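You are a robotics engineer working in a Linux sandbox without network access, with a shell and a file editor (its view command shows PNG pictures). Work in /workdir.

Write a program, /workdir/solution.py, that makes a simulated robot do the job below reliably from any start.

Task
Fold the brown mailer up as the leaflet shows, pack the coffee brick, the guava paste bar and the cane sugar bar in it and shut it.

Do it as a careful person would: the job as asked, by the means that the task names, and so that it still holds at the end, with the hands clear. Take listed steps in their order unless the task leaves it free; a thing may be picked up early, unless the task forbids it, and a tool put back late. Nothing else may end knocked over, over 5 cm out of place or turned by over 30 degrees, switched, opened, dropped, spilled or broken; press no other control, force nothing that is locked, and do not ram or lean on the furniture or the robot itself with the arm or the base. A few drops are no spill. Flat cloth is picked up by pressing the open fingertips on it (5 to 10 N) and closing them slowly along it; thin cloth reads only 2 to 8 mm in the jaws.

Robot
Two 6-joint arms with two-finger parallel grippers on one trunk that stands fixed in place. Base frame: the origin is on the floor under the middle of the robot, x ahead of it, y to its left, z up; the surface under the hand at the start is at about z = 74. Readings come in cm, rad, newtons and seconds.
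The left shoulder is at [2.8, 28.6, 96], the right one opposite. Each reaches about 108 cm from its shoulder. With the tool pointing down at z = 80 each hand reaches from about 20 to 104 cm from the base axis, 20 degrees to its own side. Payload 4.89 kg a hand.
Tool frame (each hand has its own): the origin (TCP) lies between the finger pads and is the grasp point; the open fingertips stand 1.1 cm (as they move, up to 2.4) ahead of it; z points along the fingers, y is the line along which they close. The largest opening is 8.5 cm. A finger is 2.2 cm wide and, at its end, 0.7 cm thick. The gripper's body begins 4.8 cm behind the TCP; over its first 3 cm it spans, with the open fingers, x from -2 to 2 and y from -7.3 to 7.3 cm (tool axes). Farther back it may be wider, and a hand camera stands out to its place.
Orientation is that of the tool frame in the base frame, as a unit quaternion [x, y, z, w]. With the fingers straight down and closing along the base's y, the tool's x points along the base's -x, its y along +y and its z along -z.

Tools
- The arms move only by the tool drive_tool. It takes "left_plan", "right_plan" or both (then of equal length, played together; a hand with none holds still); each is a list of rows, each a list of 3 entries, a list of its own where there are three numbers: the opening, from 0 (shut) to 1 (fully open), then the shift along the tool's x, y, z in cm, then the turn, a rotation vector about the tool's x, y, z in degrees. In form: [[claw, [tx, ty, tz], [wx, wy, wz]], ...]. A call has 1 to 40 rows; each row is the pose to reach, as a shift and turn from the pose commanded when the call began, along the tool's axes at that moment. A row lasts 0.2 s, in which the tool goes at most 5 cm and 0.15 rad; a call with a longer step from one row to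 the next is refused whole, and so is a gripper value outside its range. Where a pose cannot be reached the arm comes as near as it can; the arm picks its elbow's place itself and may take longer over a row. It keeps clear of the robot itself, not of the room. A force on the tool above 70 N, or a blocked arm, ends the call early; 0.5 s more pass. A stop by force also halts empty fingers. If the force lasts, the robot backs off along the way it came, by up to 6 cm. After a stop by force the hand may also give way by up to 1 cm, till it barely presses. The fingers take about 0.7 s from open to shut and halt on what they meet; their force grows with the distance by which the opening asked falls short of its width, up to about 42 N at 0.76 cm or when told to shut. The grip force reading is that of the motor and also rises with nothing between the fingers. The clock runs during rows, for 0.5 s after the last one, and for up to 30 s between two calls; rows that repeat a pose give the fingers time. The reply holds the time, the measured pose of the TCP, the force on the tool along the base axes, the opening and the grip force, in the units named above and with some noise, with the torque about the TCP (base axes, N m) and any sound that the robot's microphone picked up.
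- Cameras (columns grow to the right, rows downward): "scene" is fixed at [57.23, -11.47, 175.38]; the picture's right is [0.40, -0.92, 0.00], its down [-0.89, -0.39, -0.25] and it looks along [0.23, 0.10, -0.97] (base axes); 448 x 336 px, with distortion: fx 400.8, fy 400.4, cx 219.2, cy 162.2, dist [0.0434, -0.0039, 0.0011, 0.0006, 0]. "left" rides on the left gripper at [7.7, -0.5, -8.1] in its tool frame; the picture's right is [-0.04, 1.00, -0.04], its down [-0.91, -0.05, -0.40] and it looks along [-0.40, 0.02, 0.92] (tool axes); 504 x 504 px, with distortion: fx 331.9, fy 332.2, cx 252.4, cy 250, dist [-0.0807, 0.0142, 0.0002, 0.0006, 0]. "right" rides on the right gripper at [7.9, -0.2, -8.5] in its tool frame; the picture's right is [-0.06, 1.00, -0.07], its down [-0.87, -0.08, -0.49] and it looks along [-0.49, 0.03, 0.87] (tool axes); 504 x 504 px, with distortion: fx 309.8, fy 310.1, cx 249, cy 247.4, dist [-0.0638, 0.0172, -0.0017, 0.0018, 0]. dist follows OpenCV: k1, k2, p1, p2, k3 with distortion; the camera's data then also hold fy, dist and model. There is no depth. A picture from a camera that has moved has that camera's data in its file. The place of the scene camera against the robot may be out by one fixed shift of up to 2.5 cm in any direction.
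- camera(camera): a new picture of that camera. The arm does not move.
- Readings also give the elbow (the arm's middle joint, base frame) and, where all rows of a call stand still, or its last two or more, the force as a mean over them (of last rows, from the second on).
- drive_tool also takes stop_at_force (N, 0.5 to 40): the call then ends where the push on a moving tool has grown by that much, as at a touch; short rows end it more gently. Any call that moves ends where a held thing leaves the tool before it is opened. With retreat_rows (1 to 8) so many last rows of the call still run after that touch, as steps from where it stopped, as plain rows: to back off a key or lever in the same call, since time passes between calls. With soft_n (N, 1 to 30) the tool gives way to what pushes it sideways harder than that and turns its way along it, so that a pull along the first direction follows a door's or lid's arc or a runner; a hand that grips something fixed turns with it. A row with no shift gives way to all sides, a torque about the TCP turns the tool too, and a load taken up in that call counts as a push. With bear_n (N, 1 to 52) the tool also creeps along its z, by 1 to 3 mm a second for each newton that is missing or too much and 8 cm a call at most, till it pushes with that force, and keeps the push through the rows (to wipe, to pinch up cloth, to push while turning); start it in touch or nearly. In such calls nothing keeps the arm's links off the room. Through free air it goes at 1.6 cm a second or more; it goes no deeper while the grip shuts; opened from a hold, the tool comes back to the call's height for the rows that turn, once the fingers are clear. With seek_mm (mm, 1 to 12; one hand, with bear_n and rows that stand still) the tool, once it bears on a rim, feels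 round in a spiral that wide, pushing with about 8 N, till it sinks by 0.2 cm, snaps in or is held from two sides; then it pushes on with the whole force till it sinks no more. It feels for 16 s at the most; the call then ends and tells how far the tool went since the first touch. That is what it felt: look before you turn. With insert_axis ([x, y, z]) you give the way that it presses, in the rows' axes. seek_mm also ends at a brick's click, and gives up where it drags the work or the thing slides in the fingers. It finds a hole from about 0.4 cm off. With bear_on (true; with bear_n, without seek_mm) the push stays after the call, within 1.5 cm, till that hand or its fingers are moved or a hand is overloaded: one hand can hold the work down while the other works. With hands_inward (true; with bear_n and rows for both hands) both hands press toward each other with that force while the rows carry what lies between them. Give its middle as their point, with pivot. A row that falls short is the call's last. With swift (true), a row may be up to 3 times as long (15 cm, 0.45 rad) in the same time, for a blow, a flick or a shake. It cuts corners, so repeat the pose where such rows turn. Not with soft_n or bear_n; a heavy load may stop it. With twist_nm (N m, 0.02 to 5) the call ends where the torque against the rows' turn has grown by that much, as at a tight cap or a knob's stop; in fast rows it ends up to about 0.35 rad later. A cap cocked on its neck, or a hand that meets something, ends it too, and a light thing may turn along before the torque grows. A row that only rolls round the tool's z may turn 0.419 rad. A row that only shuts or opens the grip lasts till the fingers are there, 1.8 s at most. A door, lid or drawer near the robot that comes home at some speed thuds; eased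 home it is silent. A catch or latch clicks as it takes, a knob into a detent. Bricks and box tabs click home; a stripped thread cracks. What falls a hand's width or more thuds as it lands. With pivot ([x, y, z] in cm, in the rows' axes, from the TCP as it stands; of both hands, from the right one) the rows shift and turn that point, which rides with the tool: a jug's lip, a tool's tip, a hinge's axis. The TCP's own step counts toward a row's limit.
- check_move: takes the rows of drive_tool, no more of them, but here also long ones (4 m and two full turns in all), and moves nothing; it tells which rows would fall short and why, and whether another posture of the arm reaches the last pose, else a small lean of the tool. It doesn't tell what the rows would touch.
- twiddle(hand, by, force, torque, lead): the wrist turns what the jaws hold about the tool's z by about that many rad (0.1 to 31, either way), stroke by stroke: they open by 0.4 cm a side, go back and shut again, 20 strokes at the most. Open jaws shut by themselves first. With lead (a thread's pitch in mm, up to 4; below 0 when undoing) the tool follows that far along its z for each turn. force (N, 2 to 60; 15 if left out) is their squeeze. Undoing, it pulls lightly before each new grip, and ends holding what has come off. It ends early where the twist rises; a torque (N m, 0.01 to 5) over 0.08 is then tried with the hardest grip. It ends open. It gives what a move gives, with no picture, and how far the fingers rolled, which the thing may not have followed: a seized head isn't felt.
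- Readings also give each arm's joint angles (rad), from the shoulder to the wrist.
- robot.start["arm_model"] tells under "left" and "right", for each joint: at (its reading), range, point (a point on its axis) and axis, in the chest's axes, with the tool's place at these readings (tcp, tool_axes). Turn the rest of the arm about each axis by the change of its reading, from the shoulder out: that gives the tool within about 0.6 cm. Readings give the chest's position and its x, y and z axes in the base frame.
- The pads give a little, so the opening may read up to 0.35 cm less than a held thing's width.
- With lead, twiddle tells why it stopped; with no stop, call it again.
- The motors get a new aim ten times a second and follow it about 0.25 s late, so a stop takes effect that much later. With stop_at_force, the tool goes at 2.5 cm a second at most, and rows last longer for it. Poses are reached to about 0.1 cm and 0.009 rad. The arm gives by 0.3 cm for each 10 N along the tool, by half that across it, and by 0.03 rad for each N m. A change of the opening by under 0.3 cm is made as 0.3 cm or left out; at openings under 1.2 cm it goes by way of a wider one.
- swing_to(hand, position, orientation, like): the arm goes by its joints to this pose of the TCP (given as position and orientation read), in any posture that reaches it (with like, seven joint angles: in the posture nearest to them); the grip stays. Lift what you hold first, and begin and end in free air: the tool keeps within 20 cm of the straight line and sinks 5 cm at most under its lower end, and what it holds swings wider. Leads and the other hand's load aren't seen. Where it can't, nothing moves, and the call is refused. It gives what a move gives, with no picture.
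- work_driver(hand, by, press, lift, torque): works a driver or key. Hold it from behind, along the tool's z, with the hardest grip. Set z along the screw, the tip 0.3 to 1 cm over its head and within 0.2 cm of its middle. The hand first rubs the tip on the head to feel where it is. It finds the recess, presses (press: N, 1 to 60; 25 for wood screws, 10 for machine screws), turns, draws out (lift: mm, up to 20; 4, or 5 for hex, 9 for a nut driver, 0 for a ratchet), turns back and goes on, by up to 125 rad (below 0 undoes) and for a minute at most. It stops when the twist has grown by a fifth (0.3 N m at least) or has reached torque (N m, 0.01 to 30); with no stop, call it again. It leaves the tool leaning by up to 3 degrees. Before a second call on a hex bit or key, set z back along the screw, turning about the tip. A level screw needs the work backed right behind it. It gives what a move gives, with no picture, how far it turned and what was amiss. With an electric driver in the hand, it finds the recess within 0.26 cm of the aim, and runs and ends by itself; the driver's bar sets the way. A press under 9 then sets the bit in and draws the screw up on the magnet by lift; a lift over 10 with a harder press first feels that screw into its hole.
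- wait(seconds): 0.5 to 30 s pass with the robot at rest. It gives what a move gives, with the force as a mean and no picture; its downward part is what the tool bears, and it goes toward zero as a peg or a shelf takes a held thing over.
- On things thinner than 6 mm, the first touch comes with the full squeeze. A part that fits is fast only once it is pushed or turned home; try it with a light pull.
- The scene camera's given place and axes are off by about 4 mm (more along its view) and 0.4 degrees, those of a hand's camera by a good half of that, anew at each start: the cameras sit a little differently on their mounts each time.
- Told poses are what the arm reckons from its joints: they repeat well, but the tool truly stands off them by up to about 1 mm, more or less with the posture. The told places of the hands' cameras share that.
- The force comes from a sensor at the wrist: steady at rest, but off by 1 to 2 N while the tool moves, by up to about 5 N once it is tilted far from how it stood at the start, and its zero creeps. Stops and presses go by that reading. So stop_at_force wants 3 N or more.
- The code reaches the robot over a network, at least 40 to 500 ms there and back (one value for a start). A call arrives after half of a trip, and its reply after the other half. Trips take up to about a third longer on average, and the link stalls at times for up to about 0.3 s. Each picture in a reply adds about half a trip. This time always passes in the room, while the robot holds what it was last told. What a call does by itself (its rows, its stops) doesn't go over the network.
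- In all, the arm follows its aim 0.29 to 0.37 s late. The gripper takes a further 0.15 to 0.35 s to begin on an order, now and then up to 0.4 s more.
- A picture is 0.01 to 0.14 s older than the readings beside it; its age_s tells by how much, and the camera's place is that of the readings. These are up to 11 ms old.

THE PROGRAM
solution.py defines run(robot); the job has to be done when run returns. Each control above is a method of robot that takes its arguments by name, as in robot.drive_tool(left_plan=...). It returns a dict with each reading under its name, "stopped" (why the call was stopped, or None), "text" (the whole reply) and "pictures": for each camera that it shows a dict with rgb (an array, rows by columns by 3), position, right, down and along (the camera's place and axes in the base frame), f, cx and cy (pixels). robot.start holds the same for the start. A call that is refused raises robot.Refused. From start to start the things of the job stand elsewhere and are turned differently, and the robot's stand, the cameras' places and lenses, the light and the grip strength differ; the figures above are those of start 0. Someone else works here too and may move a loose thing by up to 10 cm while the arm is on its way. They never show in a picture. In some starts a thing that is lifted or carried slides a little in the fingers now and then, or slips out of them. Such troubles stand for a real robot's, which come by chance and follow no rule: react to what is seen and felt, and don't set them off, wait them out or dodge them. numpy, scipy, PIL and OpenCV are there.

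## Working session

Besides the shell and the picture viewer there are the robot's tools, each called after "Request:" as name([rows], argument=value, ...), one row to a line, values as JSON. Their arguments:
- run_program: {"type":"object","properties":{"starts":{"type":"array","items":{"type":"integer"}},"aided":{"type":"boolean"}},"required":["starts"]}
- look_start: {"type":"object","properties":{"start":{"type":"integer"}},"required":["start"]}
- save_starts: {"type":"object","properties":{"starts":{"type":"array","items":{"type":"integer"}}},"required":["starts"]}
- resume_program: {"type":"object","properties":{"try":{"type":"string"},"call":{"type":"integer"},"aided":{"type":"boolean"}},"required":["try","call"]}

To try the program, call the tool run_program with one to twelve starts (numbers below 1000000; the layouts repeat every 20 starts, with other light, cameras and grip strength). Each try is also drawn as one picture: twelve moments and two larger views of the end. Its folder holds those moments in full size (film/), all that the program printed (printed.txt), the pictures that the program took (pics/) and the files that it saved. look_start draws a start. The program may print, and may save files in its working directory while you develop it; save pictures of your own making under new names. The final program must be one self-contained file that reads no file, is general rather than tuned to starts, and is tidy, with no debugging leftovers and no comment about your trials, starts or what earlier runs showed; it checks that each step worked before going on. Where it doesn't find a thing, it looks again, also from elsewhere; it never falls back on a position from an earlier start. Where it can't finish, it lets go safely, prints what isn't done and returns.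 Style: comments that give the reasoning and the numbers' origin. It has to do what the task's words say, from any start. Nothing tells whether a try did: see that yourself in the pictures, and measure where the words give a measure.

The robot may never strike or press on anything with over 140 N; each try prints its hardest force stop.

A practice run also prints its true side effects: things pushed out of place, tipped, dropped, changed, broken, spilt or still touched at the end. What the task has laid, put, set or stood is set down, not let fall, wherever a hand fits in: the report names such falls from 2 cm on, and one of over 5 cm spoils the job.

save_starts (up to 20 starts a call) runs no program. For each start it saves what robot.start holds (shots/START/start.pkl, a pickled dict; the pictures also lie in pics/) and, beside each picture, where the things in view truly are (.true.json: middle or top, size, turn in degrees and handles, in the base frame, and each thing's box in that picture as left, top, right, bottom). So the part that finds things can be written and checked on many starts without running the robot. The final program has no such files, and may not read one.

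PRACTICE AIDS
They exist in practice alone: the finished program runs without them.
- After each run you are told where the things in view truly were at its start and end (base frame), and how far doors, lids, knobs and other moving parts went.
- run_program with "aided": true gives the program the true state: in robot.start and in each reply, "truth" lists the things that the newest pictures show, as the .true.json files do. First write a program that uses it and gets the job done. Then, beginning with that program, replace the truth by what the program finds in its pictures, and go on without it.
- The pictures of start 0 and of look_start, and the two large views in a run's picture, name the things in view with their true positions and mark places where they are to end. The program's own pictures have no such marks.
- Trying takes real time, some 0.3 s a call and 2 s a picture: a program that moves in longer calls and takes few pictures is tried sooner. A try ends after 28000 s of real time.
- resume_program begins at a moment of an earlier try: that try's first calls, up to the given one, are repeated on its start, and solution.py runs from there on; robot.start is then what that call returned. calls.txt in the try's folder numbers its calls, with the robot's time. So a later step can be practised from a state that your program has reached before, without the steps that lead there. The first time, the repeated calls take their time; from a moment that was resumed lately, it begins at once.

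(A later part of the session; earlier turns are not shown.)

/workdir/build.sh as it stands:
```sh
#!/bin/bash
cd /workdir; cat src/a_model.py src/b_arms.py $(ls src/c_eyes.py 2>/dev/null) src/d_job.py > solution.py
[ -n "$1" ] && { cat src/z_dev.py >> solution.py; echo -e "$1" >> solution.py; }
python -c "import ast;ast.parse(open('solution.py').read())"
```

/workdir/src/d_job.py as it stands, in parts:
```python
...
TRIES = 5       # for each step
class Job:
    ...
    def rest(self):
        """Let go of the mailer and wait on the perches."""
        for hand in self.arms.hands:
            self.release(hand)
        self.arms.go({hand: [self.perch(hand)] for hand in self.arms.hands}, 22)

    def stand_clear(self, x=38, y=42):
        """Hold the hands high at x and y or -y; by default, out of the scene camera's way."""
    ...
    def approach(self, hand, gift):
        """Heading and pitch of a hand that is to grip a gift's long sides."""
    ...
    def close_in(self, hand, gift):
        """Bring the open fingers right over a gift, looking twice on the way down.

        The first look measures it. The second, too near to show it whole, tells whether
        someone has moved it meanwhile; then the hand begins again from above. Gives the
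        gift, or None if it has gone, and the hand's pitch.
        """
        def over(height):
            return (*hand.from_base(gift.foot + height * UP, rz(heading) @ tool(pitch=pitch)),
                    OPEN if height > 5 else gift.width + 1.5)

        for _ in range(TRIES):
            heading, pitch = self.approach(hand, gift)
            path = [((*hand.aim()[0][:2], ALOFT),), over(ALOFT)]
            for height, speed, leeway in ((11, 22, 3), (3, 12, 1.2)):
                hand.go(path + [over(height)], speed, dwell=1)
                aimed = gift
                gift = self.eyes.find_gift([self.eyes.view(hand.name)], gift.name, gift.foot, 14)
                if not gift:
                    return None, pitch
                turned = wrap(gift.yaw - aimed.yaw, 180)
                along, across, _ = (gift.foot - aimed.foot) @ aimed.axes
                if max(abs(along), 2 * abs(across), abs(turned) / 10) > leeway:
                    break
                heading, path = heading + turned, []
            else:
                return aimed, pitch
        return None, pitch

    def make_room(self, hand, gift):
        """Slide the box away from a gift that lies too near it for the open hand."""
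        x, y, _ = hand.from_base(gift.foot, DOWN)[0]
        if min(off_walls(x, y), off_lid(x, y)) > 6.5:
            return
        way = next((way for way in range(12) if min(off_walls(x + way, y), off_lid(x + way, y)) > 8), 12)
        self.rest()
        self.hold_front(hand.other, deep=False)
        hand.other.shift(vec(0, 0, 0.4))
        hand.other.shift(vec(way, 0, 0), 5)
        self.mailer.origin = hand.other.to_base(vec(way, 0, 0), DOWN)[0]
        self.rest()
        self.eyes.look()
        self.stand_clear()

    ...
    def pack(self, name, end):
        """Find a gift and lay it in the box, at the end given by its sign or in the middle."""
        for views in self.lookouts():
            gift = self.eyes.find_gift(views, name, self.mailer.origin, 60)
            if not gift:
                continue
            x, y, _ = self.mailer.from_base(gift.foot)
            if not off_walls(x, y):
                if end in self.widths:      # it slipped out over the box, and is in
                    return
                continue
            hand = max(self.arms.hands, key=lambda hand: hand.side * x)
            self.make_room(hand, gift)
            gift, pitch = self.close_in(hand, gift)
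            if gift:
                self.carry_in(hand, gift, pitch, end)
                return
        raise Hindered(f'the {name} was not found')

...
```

```bash
cd /workdir && python - <<'EOF'
import re
p='src/d_job.py'; s=open(p).read()
s=s.replace("""        for _ in range(TRIES):
            heading, pitch = self.approach(hand, gift)
""","""        for _ in range(TRIES):
            self.make_room(hand, gift)
            heading, pitch = self.approach(hand, gift)
""")
s=s.replace("""            self.make_room(hand, gift)
            gift, pitch = self.close_in(hand, gift)
""","""            gift, pitch = self.close_in(hand, gift)
""")
s=s.replace("""> 8), 12)
        self.rest()
""","""> 8), 12)
        self.stand_clear()
        self.rest()
""")
open(p,'w').write(s)
EOF
./build.sh "TRIES=4" && cat src/c_eyes.py
```

```text
# ---------------------------------------------------------------------------- the eyes

# Pictures are compared in log colour, so that exposure and colour cast drop out of
# differences: brightness, red against green, and yellow against blue. The hues count
# more, since upright card is as dark as the table and differs from it only in hue.
OPPONENTS = np.array([[1 / 3, 1 / 3, 1 / 3], [1.4, -1.4, 0], [0.5, 0.5, -1]], np.float32)
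FAINT = 0.02    # a step in log colour per pixel that stands just above the wood's grain
CHANCE = 0.3    # a model edge that fits worse than this speaks against the model
# How far the told place (cm) and axes (degrees) of each camera may be out.
MOUNT_ERROR = {'scene': (1.5, 1.5, 1.5, 0.4, 0.4, 0.4), 'left': (0.2, 0.2, 0.25, 0.25, 0.25, 0.25),
               'right': (0.2, 0.2, 0.25, 0.25, 0.25, 0.25)}


def pieces(first, last):
    """A straight edge cut into pieces of up to 2 cm, each given by its two ends."""
    ends = np.linspace(first, last, int(np.linalg.norm(np.subtract(last, first)) / 2) + 2)
    return list(zip(ends, ends[1:]))


class Panel:
    """What a camera can see of one panel, in the flat blank's coordinates."""

    def __init__(self, name):
        _, point, axis, outline = PANELS[name]
        hinges = [(point, axis)] + [panel[1:3] for panel in PANELS.values() if panel[0] == name]
        cuts, planes = [], [(0, 0, 1, -CARD), (0, 0, -1, 0)]
        for first, last in zip(outline, outline[1:] + outline[:1]):
            out = vec(last[1] - first[1], first[0] - last[0])
            planes.append(vec(*out, 0, -out @ first) / np.linalg.norm(out))
            on = [np.allclose((vec(first, last) - at) @ way[::-1], 0) for at, way in hinges]
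            if on[0]:   # outside and inside of the fold; a square inner corner stands off
                self.crease = np.array([piece for z in (0, CARD * 1.25)
                                        for piece in pieces((*first, z), (*last, z))])
            elif not any(on):
                cuts += [piece for z in (0, CARD) for piece in pieces((*first, z), (*last, z))]
        self.cuts, self.planes = np.reshape(cuts, (-1, 2, 3)), np.array(planes)
        self.sides = np.sign(self.cuts[:, 0, 2:] - CARD / 2)


SEEN = {name: Panel(name) for name in PANELS}


class Shape:
    """Edge pieces, the outward normal of the face each belongs to, and the convex solids."""

    def __init__(self, state, edges, normals, solids):
        turn, origin = rz(state['yaw']), vec(state['x'], state['y'], state['z'])
        self.edges, self.normals = edges @ turn.T + origin, normals @ turn.T
        self.middles = self.edges.mean(axis=1)
        self.firsts = np.cumsum([0] + [len(planes) for planes in solids[:-1]])
        self.planes = moved_planes(np.vstack(solids), turn, origin)

    def weights(self, eye):
        """How well each piece shows from the eye.

        A piece is hidden if the ray to it enters a solid before it leaves it again.
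        The edge of a face that is turned away shows only when seen nearly edge-on.
        """
        rays = eye - self.middles
        rays /= np.linalg.norm(rays, axis=1, keepdims=True)
        heights = self.middles @ self.planes[:, :3].T + self.planes[:, 3] + 0.04
        slopes = rays @ self.planes[:, :3].T + 1e-9
        crossings = -heights / slopes
        enters = np.maximum.reduceat(np.where(slopes < 0, crossings, 0), self.firsts, axis=1)
        leaves = np.minimum.reduceat(np.where(slopes > 0, crossings, 30), self.firsts, axis=1)
        facing = np.minimum((rays * self.normals).sum(axis=1), 0)
        return (enters > leaves).all(axis=1) * (1 - facing ** 2) ** 2 * self.normals.any(axis=1)


def moved_planes(planes, turn, shift):
    normals = planes[:, :3] @ turn.T
    return np.column_stack([normals, planes[:, 3] - normals @ shift])


def mailer_shape(state):
    placed, edges, normals, solids = frames(state), [], [], []
    for name, (parent, point, axis, _) in PANELS.items():
        panel, (turn, shift) = SEEN[name], placed[name]
        edges.append(panel.cuts @ turn.T + shift)
        normals.append(panel.sides * turn[:, 2])
        solids.append(moved_planes(panel.planes, turn, shift))
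        if parent:  # a crease shows only once it is bent; no normal means no edge
            half, pivot = turn @ rot(vec(*axis, 0) * -state[name] / 2), vec(*point, CARD / 2)
            edges.append((panel.crease - pivot) @ half.T + turn @ pivot + shift)
            normals.append(np.full((len(panel.crease), 3), 1e-3 * (abs(state[name]) > 25)))
    return Shape(state, np.vstack(edges), np.vstack(normals), solids)


def box_edges():
    """The edges of a unit box that stands on its origin, the long ones in more pieces."""
    corners = [vec(x, y, z) for x in (-0.5, 0.5) for y in (-0.5, 0.5) for z in (0, 1)]
    stretch = vec(13, 9, 3)
    return np.array([piece for first in corners for last in corners if sorted(last - first) == [0, 0, 1]
                     for piece in pieces(first * stretch, last * stretch)]) / stretch


BOX_EDGES = box_edges()


def gift_shape(state):
    size, slope = Gift(state).size, ry(state['slope'])
    planes = np.column_stack([np.vstack([np.eye(3), -np.eye(3)]),
                              -np.tile(size, 2) * (0.5, 0.5, 1, 0.5, 0.5, 0)])
    return Shape(state, BOX_EDGES * size @ slope.T, np.full((len(BOX_EDGES), 3), 1e-3),
                 [moved_planes(planes, slope, np.zeros(3))])


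def robot_balls(reading, models, camera):
    """Balls (centre, radius) that cover both arms and grippers."""
    balls = []
    for name in SHOULDER:
        model, joints = models[name], []
        turn, shift = np.array(reading['chest axes']).T, vec(*reading['chest position'])
        for axis, point, angle in zip(model['axis'], model['point'],
                                      np.subtract(reading[name + '_joint angles'], model['at'])):
            joints.append(turn @ point + shift)
            turn = turn @ rot(np.degrees(angle) * vec(*axis))
            shift = joints[-1] - turn @ point
        tcp = vec(*reading[name + '_position'])
        axes = Rotation.from_quat(reading[name + '_orientation']).as_matrix()
        gap = min(reading[name + '_finger_gap'], OPEN)
        y, z = gap / 2, ahead(gap)
        parts = [((0, 0, -10), (0, 0, -24), 4.3)] + [((8, 0, -9.5), (6, 0, -11), 2.8)] * (name != camera)
        for side in (1, -1):
            parts += [((0, side * (y + 0.4), z - 0.6), (0, side * (y + 1.1), z - 3.5), 1.3),
                      ((0, side * (y + 1.3), z - 5), (0, side * 1.3, -7.7), 2.1),
                      ((0, side * (y + 2), z - 5.3), (0, side * 5.5, -7.5), 1.5)]
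        limbs = [(tcp + axes @ first, tcp + axes @ last, radius) for first, last, radius in parts]
        limbs += [(first, last, 6.5) for first, last in zip(joints[1:6], joints[2:6] + [limbs[0][1]])]
        for first, last, radius in limbs:
            count = int(1.5 * np.linalg.norm(last - first) / radius) + 2
            balls += [(centre, radius) for centre in np.linspace(first, last, count)]
    return balls


class View:
    """One picture, freed of distortion, with the robot's own parts masked."""

    def __init__(self, name, picture, balls, mounts):
        self.name = name
        self.lens = np.array([[picture['f'], 0, picture['cx']],
                              [0, picture.get('fy', picture['f']), picture['cy']], [0, 0, 1]])
        self.place = vec(*picture['position'])
        self.axes = vec(picture['right'], picture['down'], picture['along'])
        self.size = picture['rgb'].shape[1::-1]
        maps = cv2.initUndistortRectifyMap(self.lens, vec(*picture.get('dist', [0] * 5)), None,
                                           self.lens, self.size, cv2.CV_32FC1)
        rgb = cv2.remap(np.float32(picture['rgb']), *maps, cv2.INTER_LINEAR,
                        borderMode=cv2.BORDER_REPLICATE)
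        self.colour = np.log(cv2.GaussianBlur(rgb, (0, 0), 0.6) + 12) @ OPPONENTS.T
        self.robot_depth = np.full(self.colour.shape[:2], 1e3, np.float32)
        centres, radii = map(np.array, zip(*balls))
        pixels, depths = self.project(centres, mounts)
        for ball in np.argsort(-depths):
            if depths[ball] > radii[ball]:
                cv2.circle(self.robot_depth, pixels[ball].astype(int).tolist(),
                           int(picture['f'] * radii[ball] / depths[ball]), depths[ball], -1)

    def toned(self, gift):
        """This view in the gift's colour alone, with the lettering (0.8 cm high) closed over."""
        colour, toned = np.float32(GIFTS[gift.name][1]), copy.copy(self)
        size = int(0.8 * self.lens[0, 0] / np.linalg.norm(gift.foot - self.place)) | 1
        toned.colour = cv2.morphologyEx(self.colour @ colour / np.linalg.norm(colour), cv2.MORPH_CLOSE,
                                        cv2.getStructuringElement(cv2.MORPH_ELLIPSE, (size, size)))
        return toned

    def camera(self, state):
        """The camera's place and projection matrix, with its mount's error taken out."""
        error = vec(*(state[self.name, part] for part in range(6)))
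        return self.place + error[:3] @ self.axes, self.lens @ rot(error[3:]) @ self.axes

    def project(self, points, state):
        place, matrix = self.camera(state)
        image = (points - place) @ matrix.T
        return image[..., :2] / np.maximum(image[..., 2:], 0.1), image[..., 2]

    def shows(self, points, state):
        """True for points that are in the picture and not behind the robot."""
        pixels, depths = self.project(points, state)
        inside = np.clip(pixels, 4, np.subtract(self.size, 5))
        columns, rows = np.moveaxis(inside.astype(int), -1, 0)
        return (inside == pixels).all(axis=-1) & (depths > 4) & (depths < self.robot_depth[rows, columns])

    def visible(self, shape, state):
        """The pieces that show: their numbers and weights, their ends in pixels, pixels per cm."""
        ends, depths = self.project(shape.edges, state)
        lengths = np.linalg.norm(ends[:, 1] - ends[:, 0], axis=1)
        weights = (shape.weights(self.place) * self.shows(shape.edges, state).all(axis=1)
                   * np.minimum(lengths / 10, 1))
        chosen = np.flatnonzero(weights > 0.15)
        return chosen, weights[chosen], ends[chosen], self.lens[0, 0] / depths[chosen].mean(axis=1)

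    def match(self, shape, state, slack):
        """Look for the shape's edges within about slack cm of where they should be.

        Gives the pieces' numbers and weights, their normals in the picture, how well each
        was found (0 to 1), how far off it was, and the slack, the last two in pixels.
        """
        chosen, weights, ends, scales = self.visible(shape, state)
        if not len(chosen):
            return None
        along = ends[:, 1] - ends[:, 0]
        normals = along[:, ::-1] * (1, -1) / np.linalg.norm(along, axis=1, keepdims=True)
        slacks = np.clip(slack * scales, 0.7, 6)
        reach = int(2.5 * slacks.max()) + 3
        offsets = np.arange(-reach, reach + 1)
        grid = (ends[:, None, None, 0] + np.linspace(0.08, 0.92, 8)[:, None, None] * along[:, None, None]
                + offsets[:, None] * normals[:, None, None])
        strips = cv2.remap(self.colour, np.float32(grid).reshape(len(chosen), -1, 2), None,
                           cv2.INTER_LINEAR, borderMode=cv2.BORDER_REPLICATE)
        strips = strips.reshape(*grid.shape[:3], -1)
        steps = (strips[:, :, 2:] - strips[:, :, :-2]) / 2
        # A true edge makes the same step all along the piece; grain and print do not.
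        strength = np.linalg.norm(steps.mean(axis=1), axis=-1)
        scatter = steps.var(axis=1).sum(axis=-1)[:, 1:-1]
        before, peak, after = strength[:, :-2], strength[:, 1:-1], strength[:, 2:]
        places = offsets[2:-2] + np.clip((after - before) / (4 * peak - 2 * before - 2 * after + 1e-9), -1, 1)
        fits = ((peak > before) * (peak >= after) * peak / (peak + FAINT)
                * peak ** 2 / (peak ** 2 + scatter / 2 + FAINT ** 2 / 4)
                * np.exp(-(places / slacks[:, None]) ** 2 / 2))
        best = np.arange(len(chosen)), fits.argmax(axis=1)
        return chosen, weights, normals, fits[best], places[best], slacks

    def lines(self, slack):
        """For twelve directions, maps of where an edge runs that way within slack pixels."""
        right, down = (cv2.Sobel(self.colour, -1, *order, scale=1 / 8) for order in ((1, 0), (0, 1)))
        xx, xy, yy = (cv2.GaussianBlur(cv2.transform(product, np.ones((1, 3))), (0, 0), 1.2)
                      for product in (right * right, right * down, down * down))
        ridge = np.sqrt((xx + yy) / (cv2.dilate(xx + yy, np.ones((5, 5))) + 1e-9))
        disc = cv2.getStructuringElement(cv2.MORPH_ELLIPSE, (2 * int(slack) + 1,) * 2)
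        maps = []
        for angle in range(0, 180, 15):
            cos, sin = float(cosd(angle)), float(sind(angle))
            along = xx * cos ** 2 + xy * (2 * cos * sin) + yy * sin ** 2
            across = xx + yy - along
            maps.append(cv2.dilate(ridge * across / (across + 6 * along + FAINT ** 2), disc))
        return np.array(maps) - CHANCE


def score(views, build, state, slack):
    """Evidence for a state, and the share of its visible edges that the pictures bear out."""
    shape, found, shown = build(state), 0, 0
    for match in filter(None, (view.match(shape, state, slack) for view in views)):
        found, shown = found + match[1] @ match[3], shown + match[1].sum()
    return found - CHANCE * shown, found / (shown + 3)


def fit(views, build, state, spreads, slacks):
    """Adjust the entries of state named in spreads till the edges lie on the pictures'.

    This is Gauss-Newton with a shrinking slack. Each entry is tied to its first value
    by its spread, which settles what the pictures leave open.
    """
    state, keys = dict(state), list(spreads)
    spread, moved = vec(*spreads.values()), np.zeros(len(keys))
    for slack in slacks:
        shape = build(state)
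        nudges = [{**state, key: state[key] + 0.01 * spreads[key]} for key in keys]
        middles = [(shape if isinstance(key, tuple) else build(nudge)).middles
                   for key, nudge in zip(keys, nudges)]
        matrix, pull = np.eye(len(keys)), -moved
        for view in views:
            match = view.match(shape, state, slack)
            if match:
                chosen, weights, normals, fits, offsets, scatter = match
                here = view.project(shape.middles[chosen], state)[0]
                slopes = 100 * np.array([((view.project(points[chosen], nudge)[0] - here) * normals).sum(axis=1)
                                         for points, nudge in zip(middles, nudges)])
                trusted = slopes * weights * fits / scatter ** 2
                matrix, pull = matrix + trusted @ slopes.T, pull + trusted @ offsets
        step = np.linalg.solve(matrix, pull)
        moved = moved + step
        state.update({key: state[key] + change for key, change in zip(keys, step * spread)})
    return state


def scan(views, build, state, reach, turn, step, count):
    """The best few places of a shape on a grid within reach cm and turn degrees."""
    xs, ys = np.meshgrid(sweep(-reach, reach, step), sweep(-reach, reach, step))
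    shifts = np.column_stack([xs.ravel(), ys.ravel(), np.zeros(xs.size)])
    yaws = state['yaw'] + sweep(-turn, turn, 4 * step)
    origin = vec(state['x'], state['y'], state['z'])
    maps = [view.lines(0.7 * step * view.lens[0, 0] / np.linalg.norm(view.place - origin))
            for view in views]
    totals = np.zeros((len(yaws), len(shifts)), np.float32)
    for total, yaw in zip(totals, yaws):
        shape = build({**state, 'yaw': yaw})
        for view, lines in zip(views, maps):
            place, matrix = view.camera(state)
            chosen = (shape.weights(place) > 0.5) & (view.project(shape.middles, state)[1] > 4)
            right, down = np.diff(view.project(shape.edges[chosen], state)[0], axis=1)[:, 0].T
            ways = np.round(np.degrees(np.arctan2(down, right)) / 15).astype(int) % 12
            image = (np.float32(matrix @ (shape.middles[chosen] - place).T)[:, :, None]
                     + np.float32(matrix @ shifts.T)[:, None])
            columns, rows = np.int32(image[:2] / np.maximum(image[2], 1) + 0.5)
            inside = (columns >= 0) & (columns < view.size[0]) & (rows >= 0) & (rows < view.size[1])
            pixel = inside * (rows * view.size[0] + columns)
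            inside &= image[2] < view.robot_depth.ravel()[pixel]
            total += (inside * lines.reshape(12, -1)[ways[:, None], pixel]).sum(axis=0)
    found = []
    for _ in range(count):
        row, column = np.unravel_index(totals.argmax(), totals.shape)
        x, y, _ = origin + shifts[column]
        found.append({**state, 'x': x, 'y': y, 'yaw': yaws[row]})
        near = np.linalg.norm(shifts - shifts[column], axis=1) < 2.5 * step
        totals[max(row - 3, 0):row + 4, near] = -np.inf
    return found


def patches(view, state, reach, card):
    """Oblongs within reach cm that have the gift's size and, unlike all four sides, its colour.

    Gives the best few, each as its likeness (0 to 1) and the gift's state.
    """
    gift, step = Gift(state), max(0.2, reach / 110)
    colour, (length, width) = vec(*GIFTS[gift.name][1]), gift.size[:2] / step
    strength, band = np.linalg.norm(colour), int(1.2 / step) | 1
    line = np.arange(-reach - 6, reach + 6, step)
    grid = np.stack([*np.meshgrid(line, line), np.zeros((len(line),) * 2)], axis=-1)
    found = []
    for yaw in gift.yaw + np.arange(-90, 90, 10):
        feet = grid @ rz(yaw).T + gift.foot
        tops = feet + gift.size[2] * UP
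        shown = np.float32(view.shows(tops, state))[..., None]
        colours = cv2.remap(view.colour, np.float32(view.project(tops, state)[0]), None, cv2.INTER_LINEAR)
        layers = np.dstack([colours * shown, shown])

        def mean(columns, rows):
            """The mean colour in a window round each place, and whether enough of it shows."""
            sums = cv2.blur(layers, (int(columns) | 1, int(rows) | 1), borderType=cv2.BORDER_CONSTANT)
            return sums[..., :3] / (sums[..., 3:] + 1e-6), np.clip(2 * sums[..., 3], 0, 1)

        inside, likeness = mean(0.95 * length, 0.95 * width)
        # Glare pales a hue by some 30 percent; a deeper one is just as good.
        hues = inside[..., 1:] - card
        hues /= np.clip(hues @ colour[1:] / (colour[1:] @ colour[1:]), 1, 1.5)[..., None]
        likeness *= np.exp(-((hues - colour[1:]) ** 2).sum(axis=-1) / (0.06 + 0.22 * strength) ** 2 / 2)
        for axis, extent, (beside, seen) in ((1, length, mean(band, width)), (0, width, mean(length, band))):
            for side in (1, -1):
                offset = side * round((extent + band) / 2 + 0.2 / step)
                contrast = np.maximum((inside - np.roll(beside, offset, axis)) @ colour / strength, 0) ** 2
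                # A side that is hidden still counts a little.
                likeness *= np.sqrt(0.1 + 0.9 * np.roll(seen, offset, axis) * contrast / (contrast + 0.03))
        for _ in range(2):
            best = np.unravel_index(likeness.argmax(), likeness.shape)
            found.append((likeness[best], {**state, 'x': feet[best][0], 'y': feet[best][1], 'yaw': yaw}))
            cv2.circle(likeness, (int(best[1]), int(best[0])), int(length), 0, -1)
    return sorted(found, key=lambda patch: -patch[0])[:6]


def best_fit(views, starts, spreads, slacks):
    """The state of the mailer that fits best, of those reached from several starts."""
    return max((fit(views, mailer_shape, start, spreads, slacks) for start in starts),
               key=lambda state: score(views, mailer_shape, state, slacks[-1])[0])


class Eyes:
    """Finds the gifts, and keeps the mailer's place and folds up to date."""

    def __init__(self, robot, arms, mailer):
        self.robot, self.arms, self.mailer = robot, arms, mailer
        self.models = robot.start['arm_model']
        self.mounts = {(name, part): 0.0 for name in MOUNT_ERROR for part in range(6)}
        self.card = {}

    def view(self, name):
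        picture = self.robot.camera(camera=name)['pictures'][name]
        return View(name, picture, robot_balls(self.arms.reading, self.models, name), self.mounts)

    def state(self):
        x, y, z = self.mailer.origin
        return {'x': x, 'y': y, 'z': z, 'yaw': self.mailer.yaw, **self.mailer.folds, **self.mounts}

    def adopt(self, views, state, slack, least, folds=()):
        """Take over a state if the views bear out at least that share of its edges."""
        if score(views, mailer_shape, state, slack)[1] < least:
            return False
        self.mailer.origin = vec(state['x'], state['y'], state['z'])
        self.mailer.yaw = wrap(state['yaw'])
        self.mailer.folds.update({name: state[name] for name in folds})
        return True

    def find_mailer(self, views):
        """Search the table for the mailer, turned any way. True if it was found."""
        starts = scan(views, mailer_shape, self.state(), 36, 180, 1.0, 5)
        # Before the calibration the distance to the table, and so the scale, is unsure.
        spreads = {'x': 2, 'y': 2, 'yaw': 4, **{(view.name, 2): 2 for view in views if not self.card}}
        return self.adopt(views, best_fit(views, starts, spreads, (1, 0.7, 0.5, 0.3, 0.25)), 0.25, 0.42)

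    def calibrate(self, scene, views):
        """Fit the flat blank's place and the errors of all camera mounts to several views."""
        state = self.state()
        place = {'x': 2, 'y': 2, 'z': 1, 'yaw': 2}
        mounts = {(name, part): MOUNT_ERROR[name][part] for name, part in self.mounts}
        starts = [start for rise in (-1, 0, 1)
                  for start in scan(views, mailer_shape, {**state, 'z': state['z'] + rise}, 4, 2, 0.4, 1)]
        best = best_fit(views, starts, place, (0.6, 0.5, 0.4, 0.3))
        # What the hands and the scene camera disagree by is that camera's fixed shift.
        shift = scene.axes @ vec(*(best[key] - state[key] for key in 'xyz'))
        best.update({('scene', part): shift[part] for part in range(2)})
        best = fit([scene] + views, mailer_shape, best, {**place, **mounts},
                   (0.8, 0.5, 0.3, 0.3, 0.2, 0.2, 0.12, 0.12, 0.07, 0.07, 0.05, 0.05))
        if not self.adopt([scene] + views, best, 0.1, 0.55):
            raise Hindered('the cameras disagree about where the blank lies')
        self.mounts = {key: best[key] for key in self.mounts}
        points = self.mailer.to_base([(x, y, CARD) for x in range(-7, 8) for y in range(-9, 21)])
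        for view in [scene] + views:
            columns, rows = view.project(points[view.shows(points, best)], best)[0].astype(int).T
            self.card[view.name] = np.median(view.colour[rows, columns, 1:], axis=0)

    def look(self, expected=()):
        """Update the mailer's place, and measure the folds that have an expected angle."""
        views, expected = [self.view(name) for name in MOUNT_ERROR], dict(expected)
        state = {**self.state(), **expected}
        place = {'x': 0.5, 'y': 0.5, 'yaw': 2, 'back': 3, 'front': 3}
        state = best_fit(views, [state] + scan(views, mailer_shape, state, 2.1, 6, 0.3, 2),
                         place, (0.25, 0.18, 0.11))
        for name in (name for name in PANELS if name in expected):
            # Long panels want fine steps. An angle far from the expected one must be clear.
            angles = expected[name] + np.arange(-120, 120, 1.5 if name in ('back', 'lid') else 4)
            angles = angles[(angles > (-60 if 'ear' in name else -3)) & (angles < 125)]
            state = max(({**state, name: angle} for angle in angles), key=lambda state: (
                score(views, mailer_shape, state, 0.15)[0]
                - min(abs(state[name] - expected[name]) / 15, 1.5)))
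        spreads = {**place, 'lid': 1, 'tuck': 1, **dict.fromkeys(expected, 4)}
        state = fit(views, mailer_shape, state, spreads, (0.2, 0.14, 0.1, 0.07, 0.07))
        if not self.adopt(views, state, 0.1, CHANCE, expected):
            raise Hindered('the mailer is no longer where it was')

    def find_gift(self, views, name, centre, reach):
        """The gift as it lies on the table within reach cm of the centre, or None."""
        guess = {'gift': name, 'x': centre[0], 'y': centre[1], 'z': self.mailer.origin[2],
                 'yaw': 0, 'slope': 0, 'scale': 1, **self.mounts}
        spreads = {'x': 1, 'y': 1, 'yaw': 10, 'scale': 0.04}
        best, found = 0.16, None    # knots, shadows and the leaflet's pictures stay below this
        for view in views:
            toned = [view.toned(Gift(guess))]
            for likeness, start in patches(view, guess, reach, self.card[view.name]):
                state = fit(toned, gift_shape, start, spreads, (0.5, 0.5, 0.4, 0.3, 0.2, 0.12, 0.08))
                quality = likeness * score(toned, gift_shape, state, 0.12)[1]
                if quality > best:
                    best, found = quality, Gift(state)
        return found

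    def held_gift(self, hand, guess):
        """How a gift sits in the fingers, where it may have slid along or down, or tipped."""
        views = [self.view(hand.name).toned(guess)]
        spreads = {'x': 0.5, 'y': 0.5, 'z': 0.3, 'yaw': 1, 'slope': 8}
        ends = []
        for slide, slope in itertools.product((0, -0.7, 0.7, -1.5, 1.5), (0, -12, 12)):
            x, y, _ = guess.foot + slide * guess.axes[:, 0]
            state = fit(views, gift_shape, {**guess.state, 'x': x, 'y': y, 'slope': slope}, spreads,
                        (0.3, 0.3, 0.3, 0.2, 0.2, 0.12, 0.08, 0.05))
            ends.append((score(views, gift_shape, state, 0.08)[1], Gift(state)))
        share, gift = max(ends, key=lambda end: end[0])
        return gift if share > CHANCE else guess
```

Request:
run_program(starts=[231,227,201,241,247,251,245,255,246,244,249,240], aided=true)

```text
start 231: the program ran to its end; ended at 680 s after 327 calls; force stops 0; side effects: none; picture: runs/045_start231/film.png
truly, at the start (base frame, cm): brown mailer middle [61.2, 0.7, 73.6], turned -112.0 degrees; coffee brick middle [45.6, -24.4, 74.5], turned 71.0 degrees; brown mailer inside top [61.5, 0.5, 73.8], turned -112.0 degrees; guava paste bar middle [77.0, -30.1, 74.4], turned -72.0 degrees; cane sugar bar middle [59.8, 21.2, 74.4], turned -35.0 degrees; brown mailer left front ear middle [57.8, 14.2, 73.6], turned to -0.0 degrees (shut 90.0, open 0.0); brown mailer left wall top middle [67.3, 15.7, 73.6], turned to -0.0 degrees (shut 90.0, open 0.0); brown mailer left inner wall middle [68.6, 18.9, 73.6], turned to -0.0 degrees (shut 90.0, open 0.0); brown mailer left outer wall middle [65.9, 12.3, 73.6], turned to -0.0 degrees (shut 90.0, open 0.0); brown mailer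 right inner wall middle [53.7, -17.5, 73.6], turned to -0.0 degrees (shut 90.0, open 0.0); brown mailer right lid wing middle [72.5, -15.4, 73.6], turned to 0.0 degrees (shut 90.0, open 0.0); brown mailer right back ear middle [64.5, -12.9, 73.6], turned to 0.0 degrees (shut 90.0, open 0.0); brown mailer right wall top middle [55.0, -14.3, 73.6], turned to -0.0 degrees (shut 90.0, open 0.0); brown mailer left back ear middle [73.1, 8.0, 73.6], turned to 0.0 degrees (shut 90.0, open 0.0); brown mailer front wall middle [53.4, 3.8, 73.6], turned to 0.0 degrees (shut 90.0, open 0.0); brown mailer right outer wall middle [56.4, -11.0, 73.6], turned to -0.0 degrees (shut 90.0, open 0.0)
truly, at the end (base frame, cm): brown mailer middle [61.9, 1.1, 73.6], turned -110.0 degrees; brown mailer right wall top middle [58.8, -7.4, 80.1], turned to 94.7 degrees (shut 90.0, open 0.0); brown mailer left wall top middle [64.9, 9.6, 80.1], turned to 94.0 degrees (shut 90.0, open 0.0); brown mailer right outer wall middle [58.7, -7.7, 76.9], turned to 89.6 degrees (shut 90.0, open 0.0); brown mailer left outer wall middle [65.0, 9.9, 76.9], turned to 89.6 degrees (shut 90.0, open 0.0); brown mailer right inner wall middle [58.9, -7.0, 76.9], turned to 84.7 degrees (shut 90.0, open 0.0); brown mailer right lid wing middle [59.3, -6.5, 77.5], turned to 94.4 degrees (shut 90.0, open 0.0); brown mailer left inner wall middle [64.8, 9.2, 76.9], turned to 85.3 degrees (shut 90.0, open 0.0); brown mailer left lid wing middle [64.7, 8.6, 77.5], turned to 94.8 degrees (shut 90.0, open 0.0); brown mailer lid middle [61.9, 1.1, 79.9], turned to 91.4 degrees (shut 90.0, open 0.0); brown mailer front wall middle [57.0, 2.8, 76.9], turned to 89.3 degrees (shut 90.0, open 0.0); brown mailer tuck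 flap middle [57.3, 2.7, 76.8], turned to 88.2 degrees (shut 90.0, open 0.0); brown mailer back wall middle [66.7, -0.6, 76.9], turned to 91.1 degrees (shut 90.0, open 0.0)
truly, parts that move: brown mailer left front ear turns from 90 (shut) to 0 (open) degrees: -0 at the start, -68.3 to 166.8 on the way, 89.4 at the end; brown mailer left wall top turns from 90 (shut) to 0 (open) degrees: -0 at the start, -0.4 to 94.8 on the way, 94 at the end; brown mailer left inner wall turns from 90 (shut) to 0 (open) degrees: -0 at the start, -0 to 109.4 on the way, 85.3 at the end; brown mailer left outer wall turns from 90 (shut) to 0 (open) degrees: -0 at the start, -0 to 90.4 on the way, 89.6 at the end; brown mailer right inner wall turns from 90 (shut) to 0 (open) degrees: -0 at the start, -0 to 105.6 on the way, 84.7 at the end; brown mailer right lid wing turns from 90 (shut) to 0 (open) degrees: 0 at the start, -0.3 to 169.8 on the way, 94.4 at the end; brown mailer right back ear turns from 90 (shut) to 0 (open) degrees: 0 at the start, -74.2 to 161 on the way, 89.5 at the end; brown mailer right wall top turns from 90 (shut) to 0 (open) degrees: -0 at the start, -0.3 to 95.5 on the way, 94.7 at the end
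The mailer is folded, packed and shut.

start 227: the program ran to its end; ended at 726 s after 361 calls; force stops 0; side effects: none; picture: runs/045_start227/film.png
truly, at the start (base frame, cm): brown mailer middle [69.3, -12.7, 74.4], turned 112.0 degrees; coffee brick middle [89.9, -47.7, 75.3], turned -64.0 degrees; brown mailer inside top [68.9, -12.9, 74.6], turned 112.0 degrees; guava paste bar middle [69.5, 18.1, 75.1], turned 46.0 degrees; cane sugar bar middle [58.9, -51.1, 75.1], turned -28.0 degrees; brown mailer right inner wall middle [61.8, 5.5, 74.4], turned to 0.0 degrees (shut 90.0, open 0.0); brown mailer right wall top middle [63.2, 2.2, 74.4], turned to 0.0 degrees (shut 90.0, open 0.0); brown mailer left lid wing middle [57.9, -28.8, 74.4], turned to 0.0 degrees (shut 90.0, open 0.0); brown mailer right outer wall middle [64.5, -1.1, 74.4], turned to -0.0 degrees (shut 90.0, open 0.0); brown mailer right front ear middle [72.7, 0.8, 74.4], turned to -0.0 degrees (shut 90.0, open 0.0); brown mailer tuck flap middle [46.6, -22.0, 74.4], turned to -0.0 degrees (shut 90.0, open 0.0); brown mailer right back ear middle [57.4, -5.4, 74.4], turned to 0.0 degrees (shut 90.0, open 0.0); brown mailer lid middle [53.9, -19.0, 74.4], turned to -0.0 degrees (shut 90.0, open 0.0); brown mailer left back ear middle [65.9, -26.3, 74.4], turned to 0.0 degrees (shut 90.0, open 0.0); brown mailer front wall middle [77.0, -9.6, 74.4], turned to 0.0 degrees (shut 90.0, open 0.0); brown mailer right lid wing middle [49.9, -9.2, 74.4], turned to -0.0 degrees (shut 90.0, open 0.0)
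truly, at the end (base frame, cm): brown mailer middle [70.3, -13.1, 74.4], turned -91.0 degrees; brown mailer right wall top middle [70.2, -22.2, 80.9], turned to 88.8 degrees (shut 90.0, open 0.0); brown mailer left wall top middle [70.4, -4.1, 80.9], turned to 85.8 degrees (shut 90.0, open 0.0); brown mailer right outer wall middle [70.1, -22.5, 77.7], turned to 89.6 degrees (shut 90.0, open 0.0); brown mailer left outer wall middle [70.4, -3.8, 77.7], turned to 89.6 degrees (shut 90.0, open 0.0); brown mailer right inner wall middle [70.2, -21.8, 77.8], turned to 90.6 degrees (shut 90.0, open 0.0); brown mailer left inner wall middle [70.4, -4.5, 77.8], turned to 93.5 degrees (shut 90.0, open 0.0); brown mailer right lid wing middle [70.3, -21.1, 78.3], turned to 95.3 degrees (shut 90.0, open 0.0); brown mailer left lid wing middle [70.6, -5.2, 78.3], turned to 94.9 degrees (shut 90.0, open 0.0); brown mailer lid middle [70.3, -13.1, 80.7], turned to 91.4 degrees (shut 90.0, open 0.0); brown mailer back wall middle [75.4, -13.2, 77.7], turned to 91.1 degrees (shut 90.0, open 0.0); brown mailer tuck flap middle [65.4, -13.1, 77.6], turned to 88.2 degrees (shut 90.0, open 0.0); brown mailer front wall middle [65.1, -13.1, 77.6], turned to 89.3 degrees (shut 90.0, open 0.0); leaflet middle [109.6, -30.2, 87.5], turned -98.0 degrees
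truly, parts that move: brown mailer right inner wall turns from 90 (shut) to 0 (open) degrees: 0 at the start, 0 to 106.9 on the way, 90.6 at the end; brown mailer right wall top turns from 90 (shut) to 0 (open) degrees: 0 at the start, -0.3 to 88.8 on the way, 88.8 at the end; brown mailer left lid wing turns from 90 (shut) to 0 (open) degrees: 0 at the start, -0.3 to 172 on the way, 94.9 at the end; brown mailer right outer wall turns from 90 (shut) to 0 (open) degrees: -0 at the start, -0 to 90.4 on the way, 89.6 at the end; brown mailer right front ear turns from 90 (shut) to 0 (open) degrees: -0 at the start, -72.8 to 166.4 on the way, 89.4 at the end; brown mailer tuck flap turns from 90 (shut) to 0 (open) degrees: -0 at the start, -0.7 to 118.2 on the way, 88.2 at the end; brown mailer right back ear turns from 90 (shut) to 0 (open) degrees: 0 at the start, -75.8 to 162.1 on the way, 89.4 at the end; brown mailer lid turns from 90 (shut) to 0 (open) degrees: -0 at the start, -4.3 to 91.5 on the way, 91.4 at the end
Trouble: the cane sugar bar is not between the fingers.
The mailer is folded, packed and shut.

start 201: the program ran to its end; ended at 765 s after 341 calls; force stops 0; side effects: none; picture: runs/045_start201/film.png
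truly, at the start (base frame, cm): brown mailer middle [70.7, -12.6, 74.1], turned 66.0 degrees; coffee brick middle [54.8, -35.5, 75.0], turned 77.0 degrees; brown mailer inside top [70.4, -12.5, 74.3], turned 66.0 degrees; guava paste bar middle [83.8, 15.8, 74.8], turned -106.0 degrees; cane sugar bar middle [66.1, -44.6, 74.8], turned -26.0 degrees; brown mailer right lid wing middle [59.8, 3.8, 74.1], turned to 0.0 degrees (shut 90.0, open 0.0); brown mailer tuck flap middle [48.3, -2.7, 74.1], turned to -0.0 degrees (shut 90.0, open 0.0); brown mailer right back ear middle [67.7, 1.0, 74.1], turned to 0.0 degrees (shut 90.0, open 0.0); brown mailer lid middle [55.5, -5.9, 74.1], turned to -0.0 degrees (shut 90.0, open 0.0); brown mailer back wall middle [63.0, -9.2, 74.1], turned to -0.0 degrees (shut 90.0, open 0.0); brown mailer left inner wall middle [62.7, -30.6, 74.1], turned to -0.0 degrees (shut 90.0, open 0.0); brown mailer right outer wall middle [75.8, -1.1, 74.1], turned to -0.0 degrees (shut 90.0, open 0.0); brown mailer right wall top middle [77.3, 2.2, 74.1], turned to -0.0 degrees (shut 90.0, open 0.0); brown mailer left wall top middle [64.2, -27.4, 74.1], turned to -0.0 degrees (shut 90.0, open 0.0); brown mailer right inner wall middle [78.7, 5.4, 74.1], turned to -0.0 degrees (shut 90.0, open 0.0); brown mailer left lid wing middle [51.2, -15.6, 74.1], turned to 0.0 degrees (shut 90.0, open 0.0)
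truly, at the end (base frame, cm): brown mailer middle [72.1, -12.7, 74.1], turned -91.0 degrees; brown mailer left wall top middle [72.2, -3.7, 80.6], turned to 93.9 degrees (shut 90.0, open 0.0); brown mailer right wall top middle [71.9, -21.7, 80.6], turned to 89.7 degrees (shut 90.0, open 0.0); brown mailer left outer wall middle [72.2, -3.4, 77.4], turned to 89.6 degrees (shut 90.0, open 0.0); brown mailer right outer wall middle [71.9, -22.1, 77.4], turned to 89.6 degrees (shut 90.0, open 0.0); brown mailer left inner wall middle [72.2, -4.1, 77.4], turned to 85.5 degrees (shut 90.0, open 0.0); brown mailer right inner wall middle [71.9, -21.3, 77.4], turned to 89.7 degrees (shut 90.0, open 0.0); brown mailer left lid wing middle [72.4, -4.7, 78.0], turned to 95.2 degrees (shut 90.0, open 0.0); brown mailer right lid wing middle [72.1, -20.7, 78.0], turned to 95.1 degrees (shut 90.0, open 0.0); brown mailer lid middle [72.1, -12.7, 80.4], turned to 91.4 degrees (shut 90.0, open 0.0); brown mailer back wall middle [77.2, -12.8, 77.4], turned to 91.1 degrees (shut 90.0, open 0.0); brown mailer tuck flap middle [67.2, -12.6, 77.3], turned to 88.2 degrees (shut 90.0, open 0.0); brown mailer front wall middle [66.9, -12.6, 77.3], turned to 89.3 degrees (shut 90.0, open 0.0); leaflet middle [107.3, -21.0, 87.2], turned -94.0 degrees
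truly, parts that move: brown mailer right lid wing turns from 90 (shut) to 0 (open) degrees: 0 at the start, -0.4 to 171.4 on the way, 95.1 at the end; brown mailer tuck flap turns from 90 (shut) to 0 (open) degrees: -0 at the start, -0.6 to 118.7 on the way, 88.2 at the end; brown mailer right back ear turns from 90 (shut) to 0 (open) degrees: 0 at the start, -74 to 166.1 on the way, 89.4 at the end; brown mailer lid turns from 90 (shut) to 0 (open) degrees: -0 at the start, -4.4 to 91.5 on the way, 91.4 at the end; brown mailer back wall turns from 90 (shut) to 0 (open) degrees: -0 at the start, -0 to 161.4 on the way, 91.1 at the end; brown mailer left inner wall turns from 90 (shut) to 0 (open) degrees: -0 at the start, -0 to 108.8 on the way, 85.5 at the end; brown mailer right outer wall turns from 90 (shut) to 0 (open) degrees: -0 at the start, -0 to 90.4 on the way, 89.6 at the end; brown mailer right wall top turns from 90 (shut) to 0 (open) degrees: -0 at the start, -0.4 to 91.9 on the way, 89.7 at the end
The mailer is folded, packed and shut.

start 241: the program ran to its end; ended at 804 s after 376 calls; force stops 0; side effects: none; picture: runs/045_start241/film.png
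truly, at the start (base frame, cm): brown mailer middle [70.7, -12.6, 74.1], turned 66.0 degrees; coffee brick middle [54.8, -35.5, 75.0], turned 77.0 degrees; brown mailer inside top [70.3, -12.5, 74.3], turned 66.0 degrees; guava paste bar middle [83.8, 15.8, 74.8], turned -106.0 degrees; cane sugar bar middle [66.1, -44.6, 74.8], turned -26.0 degrees; brown mailer right lid wing middle [59.8, 3.8, 74.1], turned to 0.0 degrees (shut 90.0, open 0.0); brown mailer right back ear middle [67.7, 1.0, 74.1], turned to 0.0 degrees (shut 90.0, open 0.0); brown mailer lid middle [55.5, -5.9, 74.1], turned to -0.0 degrees (shut 90.0, open 0.0); brown mailer tuck flap middle [48.3, -2.7, 74.1], turned to -0.0 degrees (shut 90.0, open 0.0); brown mailer right wall top middle [77.3, 2.1, 74.1], turned to -0.0 degrees (shut 90.0, open 0.0); brown mailer back wall middle [63.0, -9.2, 74.1], turned to -0.0 degrees (shut 90.0, open 0.0); brown mailer right outer wall middle [75.8, -1.1, 74.1], turned to -0.0 degrees (shut 90.0, open 0.0); brown mailer right inner wall middle [78.7, 5.3, 74.1], turned to -0.0 degrees (shut 90.0, open 0.0); brown mailer left lid wing middle [51.2, -15.6, 74.1], turned to 0.0 degrees (shut 90.0, open 0.0); brown mailer right front ear middle [82.8, -5.7, 74.1], turned to -0.0 degrees (shut 90.0, open 0.0); brown mailer left back ear middle [58.6, -19.6, 74.1], turned to 0.0 degrees (shut 90.0, open 0.0)
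truly, at the end (base frame, cm): brown mailer middle [71.8, -12.7, 74.1], turned -92.0 degrees; brown mailer left wall top middle [72.1, -3.6, 80.6], turned to 94.6 degrees (shut 90.0, open 0.0); brown mailer right wall top middle [71.5, -21.7, 80.6], turned to 94.7 degrees (shut 90.0, open 0.0); brown mailer left outer wall middle [72.1, -3.3, 77.4], turned to 89.6 degrees (shut 90.0, open 0.0); brown mailer right outer wall middle [71.5, -22.0, 77.4], turned to 89.6 degrees (shut 90.0, open 0.0); brown mailer left inner wall middle [72.1, -4.0, 77.4], turned to 84.8 degrees (shut 90.0, open 0.0); brown mailer right inner wall middle [71.5, -21.3, 77.4], turned to 84.6 degrees (shut 90.0, open 0.0); brown mailer left lid wing middle [72.2, -4.7, 78.0], turned to 95.2 degrees (shut 90.0, open 0.0); brown mailer right lid wing middle [71.7, -20.6, 78.0], turned to 95.3 degrees (shut 90.0, open 0.0); brown mailer lid middle [71.8, -12.7, 80.4], turned to 91.4 degrees (shut 90.0, open 0.0); brown mailer back wall middle [76.9, -12.8, 77.4], turned to 91.1 degrees (shut 90.0, open 0.0); brown mailer tuck flap middle [66.9, -12.5, 77.3], turned to 88.2 degrees (shut 90.0, open 0.0); brown mailer front wall middle [66.6, -12.5, 77.3], turned to 89.3 degrees (shut 90.0, open 0.0); leaflet middle [107.3, -21.0, 87.2], turned -94.0 degrees
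truly, parts that move: brown mailer right lid wing turns from 90 (shut) to 0 (open) degrees: 0 at the start, -0.4 to 172 on the way, 95.3 at the end; brown mailer right back ear turns from 90 (shut) to 0 (open) degrees: 0 at the start, -74.9 to 165 on the way, 89.5 at the end; brown mailer lid turns from 90 (shut) to 0 (open) degrees: -0 at the start, -4.5 to 91.5 on the way, 91.4 at the end; brown mailer tuck flap turns from 90 (shut) to 0 (open) degrees: -0 at the start, -0.6 to 119.4 on the way, 88.2 at the end; brown mailer right wall top turns from 90 (shut) to 0 (open) degrees: -0 at the start, -0.4 to 94.8 on the way, 94.7 at the end; brown mailer back wall turns from 90 (shut) to 0 (open) degrees: -0 at the start, -0 to 161.7 on the way, 91.1 at the end; brown mailer right outer wall turns from 90 (shut) to 0 (open) degrees: -0 at the start, -0 to 90.4 on the way, 89.6 at the end; brown mailer right inner wall turns from 90 (shut) to 0 (open) degrees: -0 at the start, -0 to 99.4 on the way, 84.6 at the end
Trouble: the front wall did not come up.
The mailer is folded, packed and shut.

start 247: the program ran to its end; ended at 789 s after 341 calls; force stops 0; side effects: none; picture: runs/045_start247/film.png
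truly, at the start (base frame, cm): brown mailer middle [69.3, -12.7, 74.4], turned 112.0 degrees; coffee brick middle [89.9, -47.7, 75.3], turned -64.0 degrees; brown mailer inside top [68.9, -12.9, 74.6], turned 112.0 degrees; guava paste bar middle [69.5, 18.1, 75.1], turned 46.0 degrees; cane sugar bar middle [58.9, -51.1, 75.1], turned -28.0 degrees; brown mailer right inner wall middle [61.8, 5.5, 74.4], turned to 0.0 degrees (shut 90.0, open 0.0); brown mailer right wall top middle [63.2, 2.2, 74.4], turned to 0.0 degrees (shut 90.0, open 0.0); brown mailer right outer wall middle [64.5, -1.1, 74.4], turned to -0.0 degrees (shut 90.0, open 0.0); brown mailer right front ear middle [72.7, 0.8, 74.4], turned to -0.0 degrees (shut 90.0, open 0.0); brown mailer right back ear middle [57.4, -5.4, 74.4], turned to 0.0 degrees (shut 90.0, open 0.0); brown mailer left lid wing middle [57.9, -28.8, 74.4], turned to 0.0 degrees (shut 90.0, open 0.0); brown mailer right lid wing middle [49.9, -9.2, 74.4], turned to -0.0 degrees (shut 90.0, open 0.0); brown mailer left back ear middle [65.9, -26.3, 74.4], turned to 0.0 degrees (shut 90.0, open 0.0); brown mailer left inner wall middle [76.7, -31.0, 74.4], turned to -0.0 degrees (shut 90.0, open 0.0); brown mailer front wall middle [77.0, -9.6, 74.4], turned to 0.0 degrees (shut 90.0, open 0.0); brown mailer left wall top middle [75.4, -27.7, 74.4], turned to -0.0 degrees (shut 90.0, open 0.0)
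truly, at the end (base frame, cm): brown mailer middle [71.0, -13.1, 74.4], turned -92.0 degrees; brown mailer left wall top middle [71.4, -4.1, 80.9], turned to 86.7 degrees (shut 90.0, open 0.0); brown mailer right wall top middle [70.6, -22.1, 80.9], turned to 94.7 degrees (shut 90.0, open 0.0); brown mailer left outer wall middle [71.4, -3.7, 77.7], turned to 89.6 degrees (shut 90.0, open 0.0); brown mailer right outer wall middle [70.6, -22.4, 77.7], turned to 89.6 degrees (shut 90.0, open 0.0); brown mailer left inner wall middle [71.4, -4.4, 77.8], turned to 92.6 degrees (shut 90.0, open 0.0); brown mailer right inner wall middle [70.6, -21.7, 77.7], turned to 84.7 degrees (shut 90.0, open 0.0); brown mailer right lid wing middle [70.9, -21.0, 78.3], turned to 96.0 degrees (shut 90.0, open 0.0); brown mailer left lid wing middle [71.5, -5.2, 78.3], turned to 98.0 degrees (shut 90.0, open 0.0); brown mailer lid middle [71.1, -13.1, 80.7], turned to 91.5 degrees (shut 90.0, open 0.0); brown mailer back wall middle [76.1, -13.3, 77.7], turned to 91.1 degrees (shut 90.0, open 0.0); brown mailer tuck flap middle [66.1, -12.9, 77.6], turned to 88.1 degrees (shut 90.0, open 0.0); brown mailer front wall middle [65.8, -12.8, 77.6], turned to 89.3 degrees (shut 90.0, open 0.0); leaflet middle [109.6, -30.2, 87.5], turned -98.0 degrees
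truly, parts that move: brown mailer right inner wall turns from 90 (shut) to 0 (open) degrees: 0 at the start, 0 to 109.6 on the way, 84.7 at the end; brown mailer right wall top turns from 90 (shut) to 0 (open) degrees: 0 at the start, -0.3 to 96.5 on the way, 94.7 at the end; brown mailer right outer wall turns from 90 (shut) to 0 (open) degrees: -0 at the start, -0 to 90.4 on the way, 89.6 at the end; brown mailer right front ear turns from 90 (shut) to 0 (open) degrees: -0 at the start, -72.3 to 164.7 on the way, 89.5 at the end; brown mailer right back ear turns from 90 (shut) to 0 (open) degrees: 0 at the start, -75.8 to 162.3 on the way, 89.5 at the end; brown mailer left lid wing turns from 90 (shut) to 0 (open) degrees: 0 at the start, -0.3 to 172 on the way, 98 at the end; brown mailer right lid wing turns from 90 (shut) to 0 (open) degrees: -0 at the start, -0.3 to 171.6 on the way, 96 at the end; brown mailer left back ear turns from 90 (shut) to 0 (open) degrees: 0 at the start, -75.8 to 160.5 on the way, 89.4 at the end
The mailer is folded, packed and shut.

start 251: the program ran to its end; ended at 697 s after 359 calls; force stops 0; side effects: none; picture: runs/045_start251/film.png
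truly, at the start (base frame, cm): brown mailer middle [61.2, 0.7, 73.6], turned -112.0 degrees; coffee brick middle [45.6, -24.4, 74.5], turned 71.0 degrees; brown mailer inside top [61.5, 0.5, 73.8], turned -112.0 degrees; guava paste bar middle [77.0, -30.1, 74.4], turned -72.0 degrees; cane sugar bar middle [59.8, 21.2, 74.4], turned -35.0 degrees; brown mailer left front ear middle [57.8, 14.2, 73.6], turned to -0.0 degrees (shut 90.0, open 0.0); brown mailer front wall middle [53.4, 3.8, 73.6], turned to 0.0 degrees (shut 90.0, open 0.0); brown mailer left outer wall middle [65.9, 12.3, 73.6], turned to -0.0 degrees (shut 90.0, open 0.0); brown mailer left wall top middle [67.3, 15.7, 73.6], turned to -0.0 degrees (shut 90.0, open 0.0); brown mailer left inner wall middle [68.6, 18.9, 73.6], turned to -0.0 degrees (shut 90.0, open 0.0); brown mailer left back ear middle [73.1, 8.0, 73.6], turned to 0.0 degrees (shut 90.0, open 0.0); brown mailer right inner wall middle [53.7, -17.5, 73.6], turned to -0.0 degrees (shut 90.0, open 0.0); brown mailer right front ear middle [49.3, -6.6, 73.6], turned to -0.0 degrees (shut 90.0, open 0.0); brown mailer back wall middle [69.0, -2.5, 73.6], turned to -0.0 degrees (shut 90.0, open 0.0); brown mailer right wall top middle [55.0, -14.3, 73.6], turned to -0.0 degrees (shut 90.0, open 0.0); brown mailer right back ear middle [64.5, -12.9, 73.6], turned to 0.0 degrees (shut 90.0, open 0.0)
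truly, at the end (base frame, cm): brown mailer middle [61.9, 1.1, 73.6], turned -111.0 degrees; brown mailer right wall top middle [58.6, -7.3, 80.2], turned to 86.9 degrees (shut 90.0, open 0.0); brown mailer left wall top middle [65.2, 9.5, 80.1], turned to 94.7 degrees (shut 90.0, open 0.0); brown mailer right outer wall middle [58.5, -7.6, 76.9], turned to 89.6 degrees (shut 90.0, open 0.0); brown mailer right inner wall middle [58.8, -7.0, 77.0], turned to 92.4 degrees (shut 90.0, open 0.0); brown mailer left outer wall middle [65.3, 9.8, 76.9], turned to 89.6 degrees (shut 90.0, open 0.0); brown mailer left inner wall middle [65.1, 9.1, 76.9], turned to 84.6 degrees (shut 90.0, open 0.0); brown mailer left lid wing middle [64.9, 8.4, 77.6], turned to 97.1 degrees (shut 90.0, open 0.0); brown mailer lid middle [61.9, 1.1, 79.9], turned to 91.4 degrees (shut 90.0, open 0.0); brown mailer front wall middle [57.1, 3.0, 76.9], turned to 89.3 degrees (shut 90.0, open 0.0); brown mailer tuck flap middle [57.4, 2.8, 76.8], turned to 88.2 degrees (shut 90.0, open 0.0); brown mailer back wall middle [66.7, -0.8, 76.9], turned to 91.1 degrees (shut 90.0, open 0.0)
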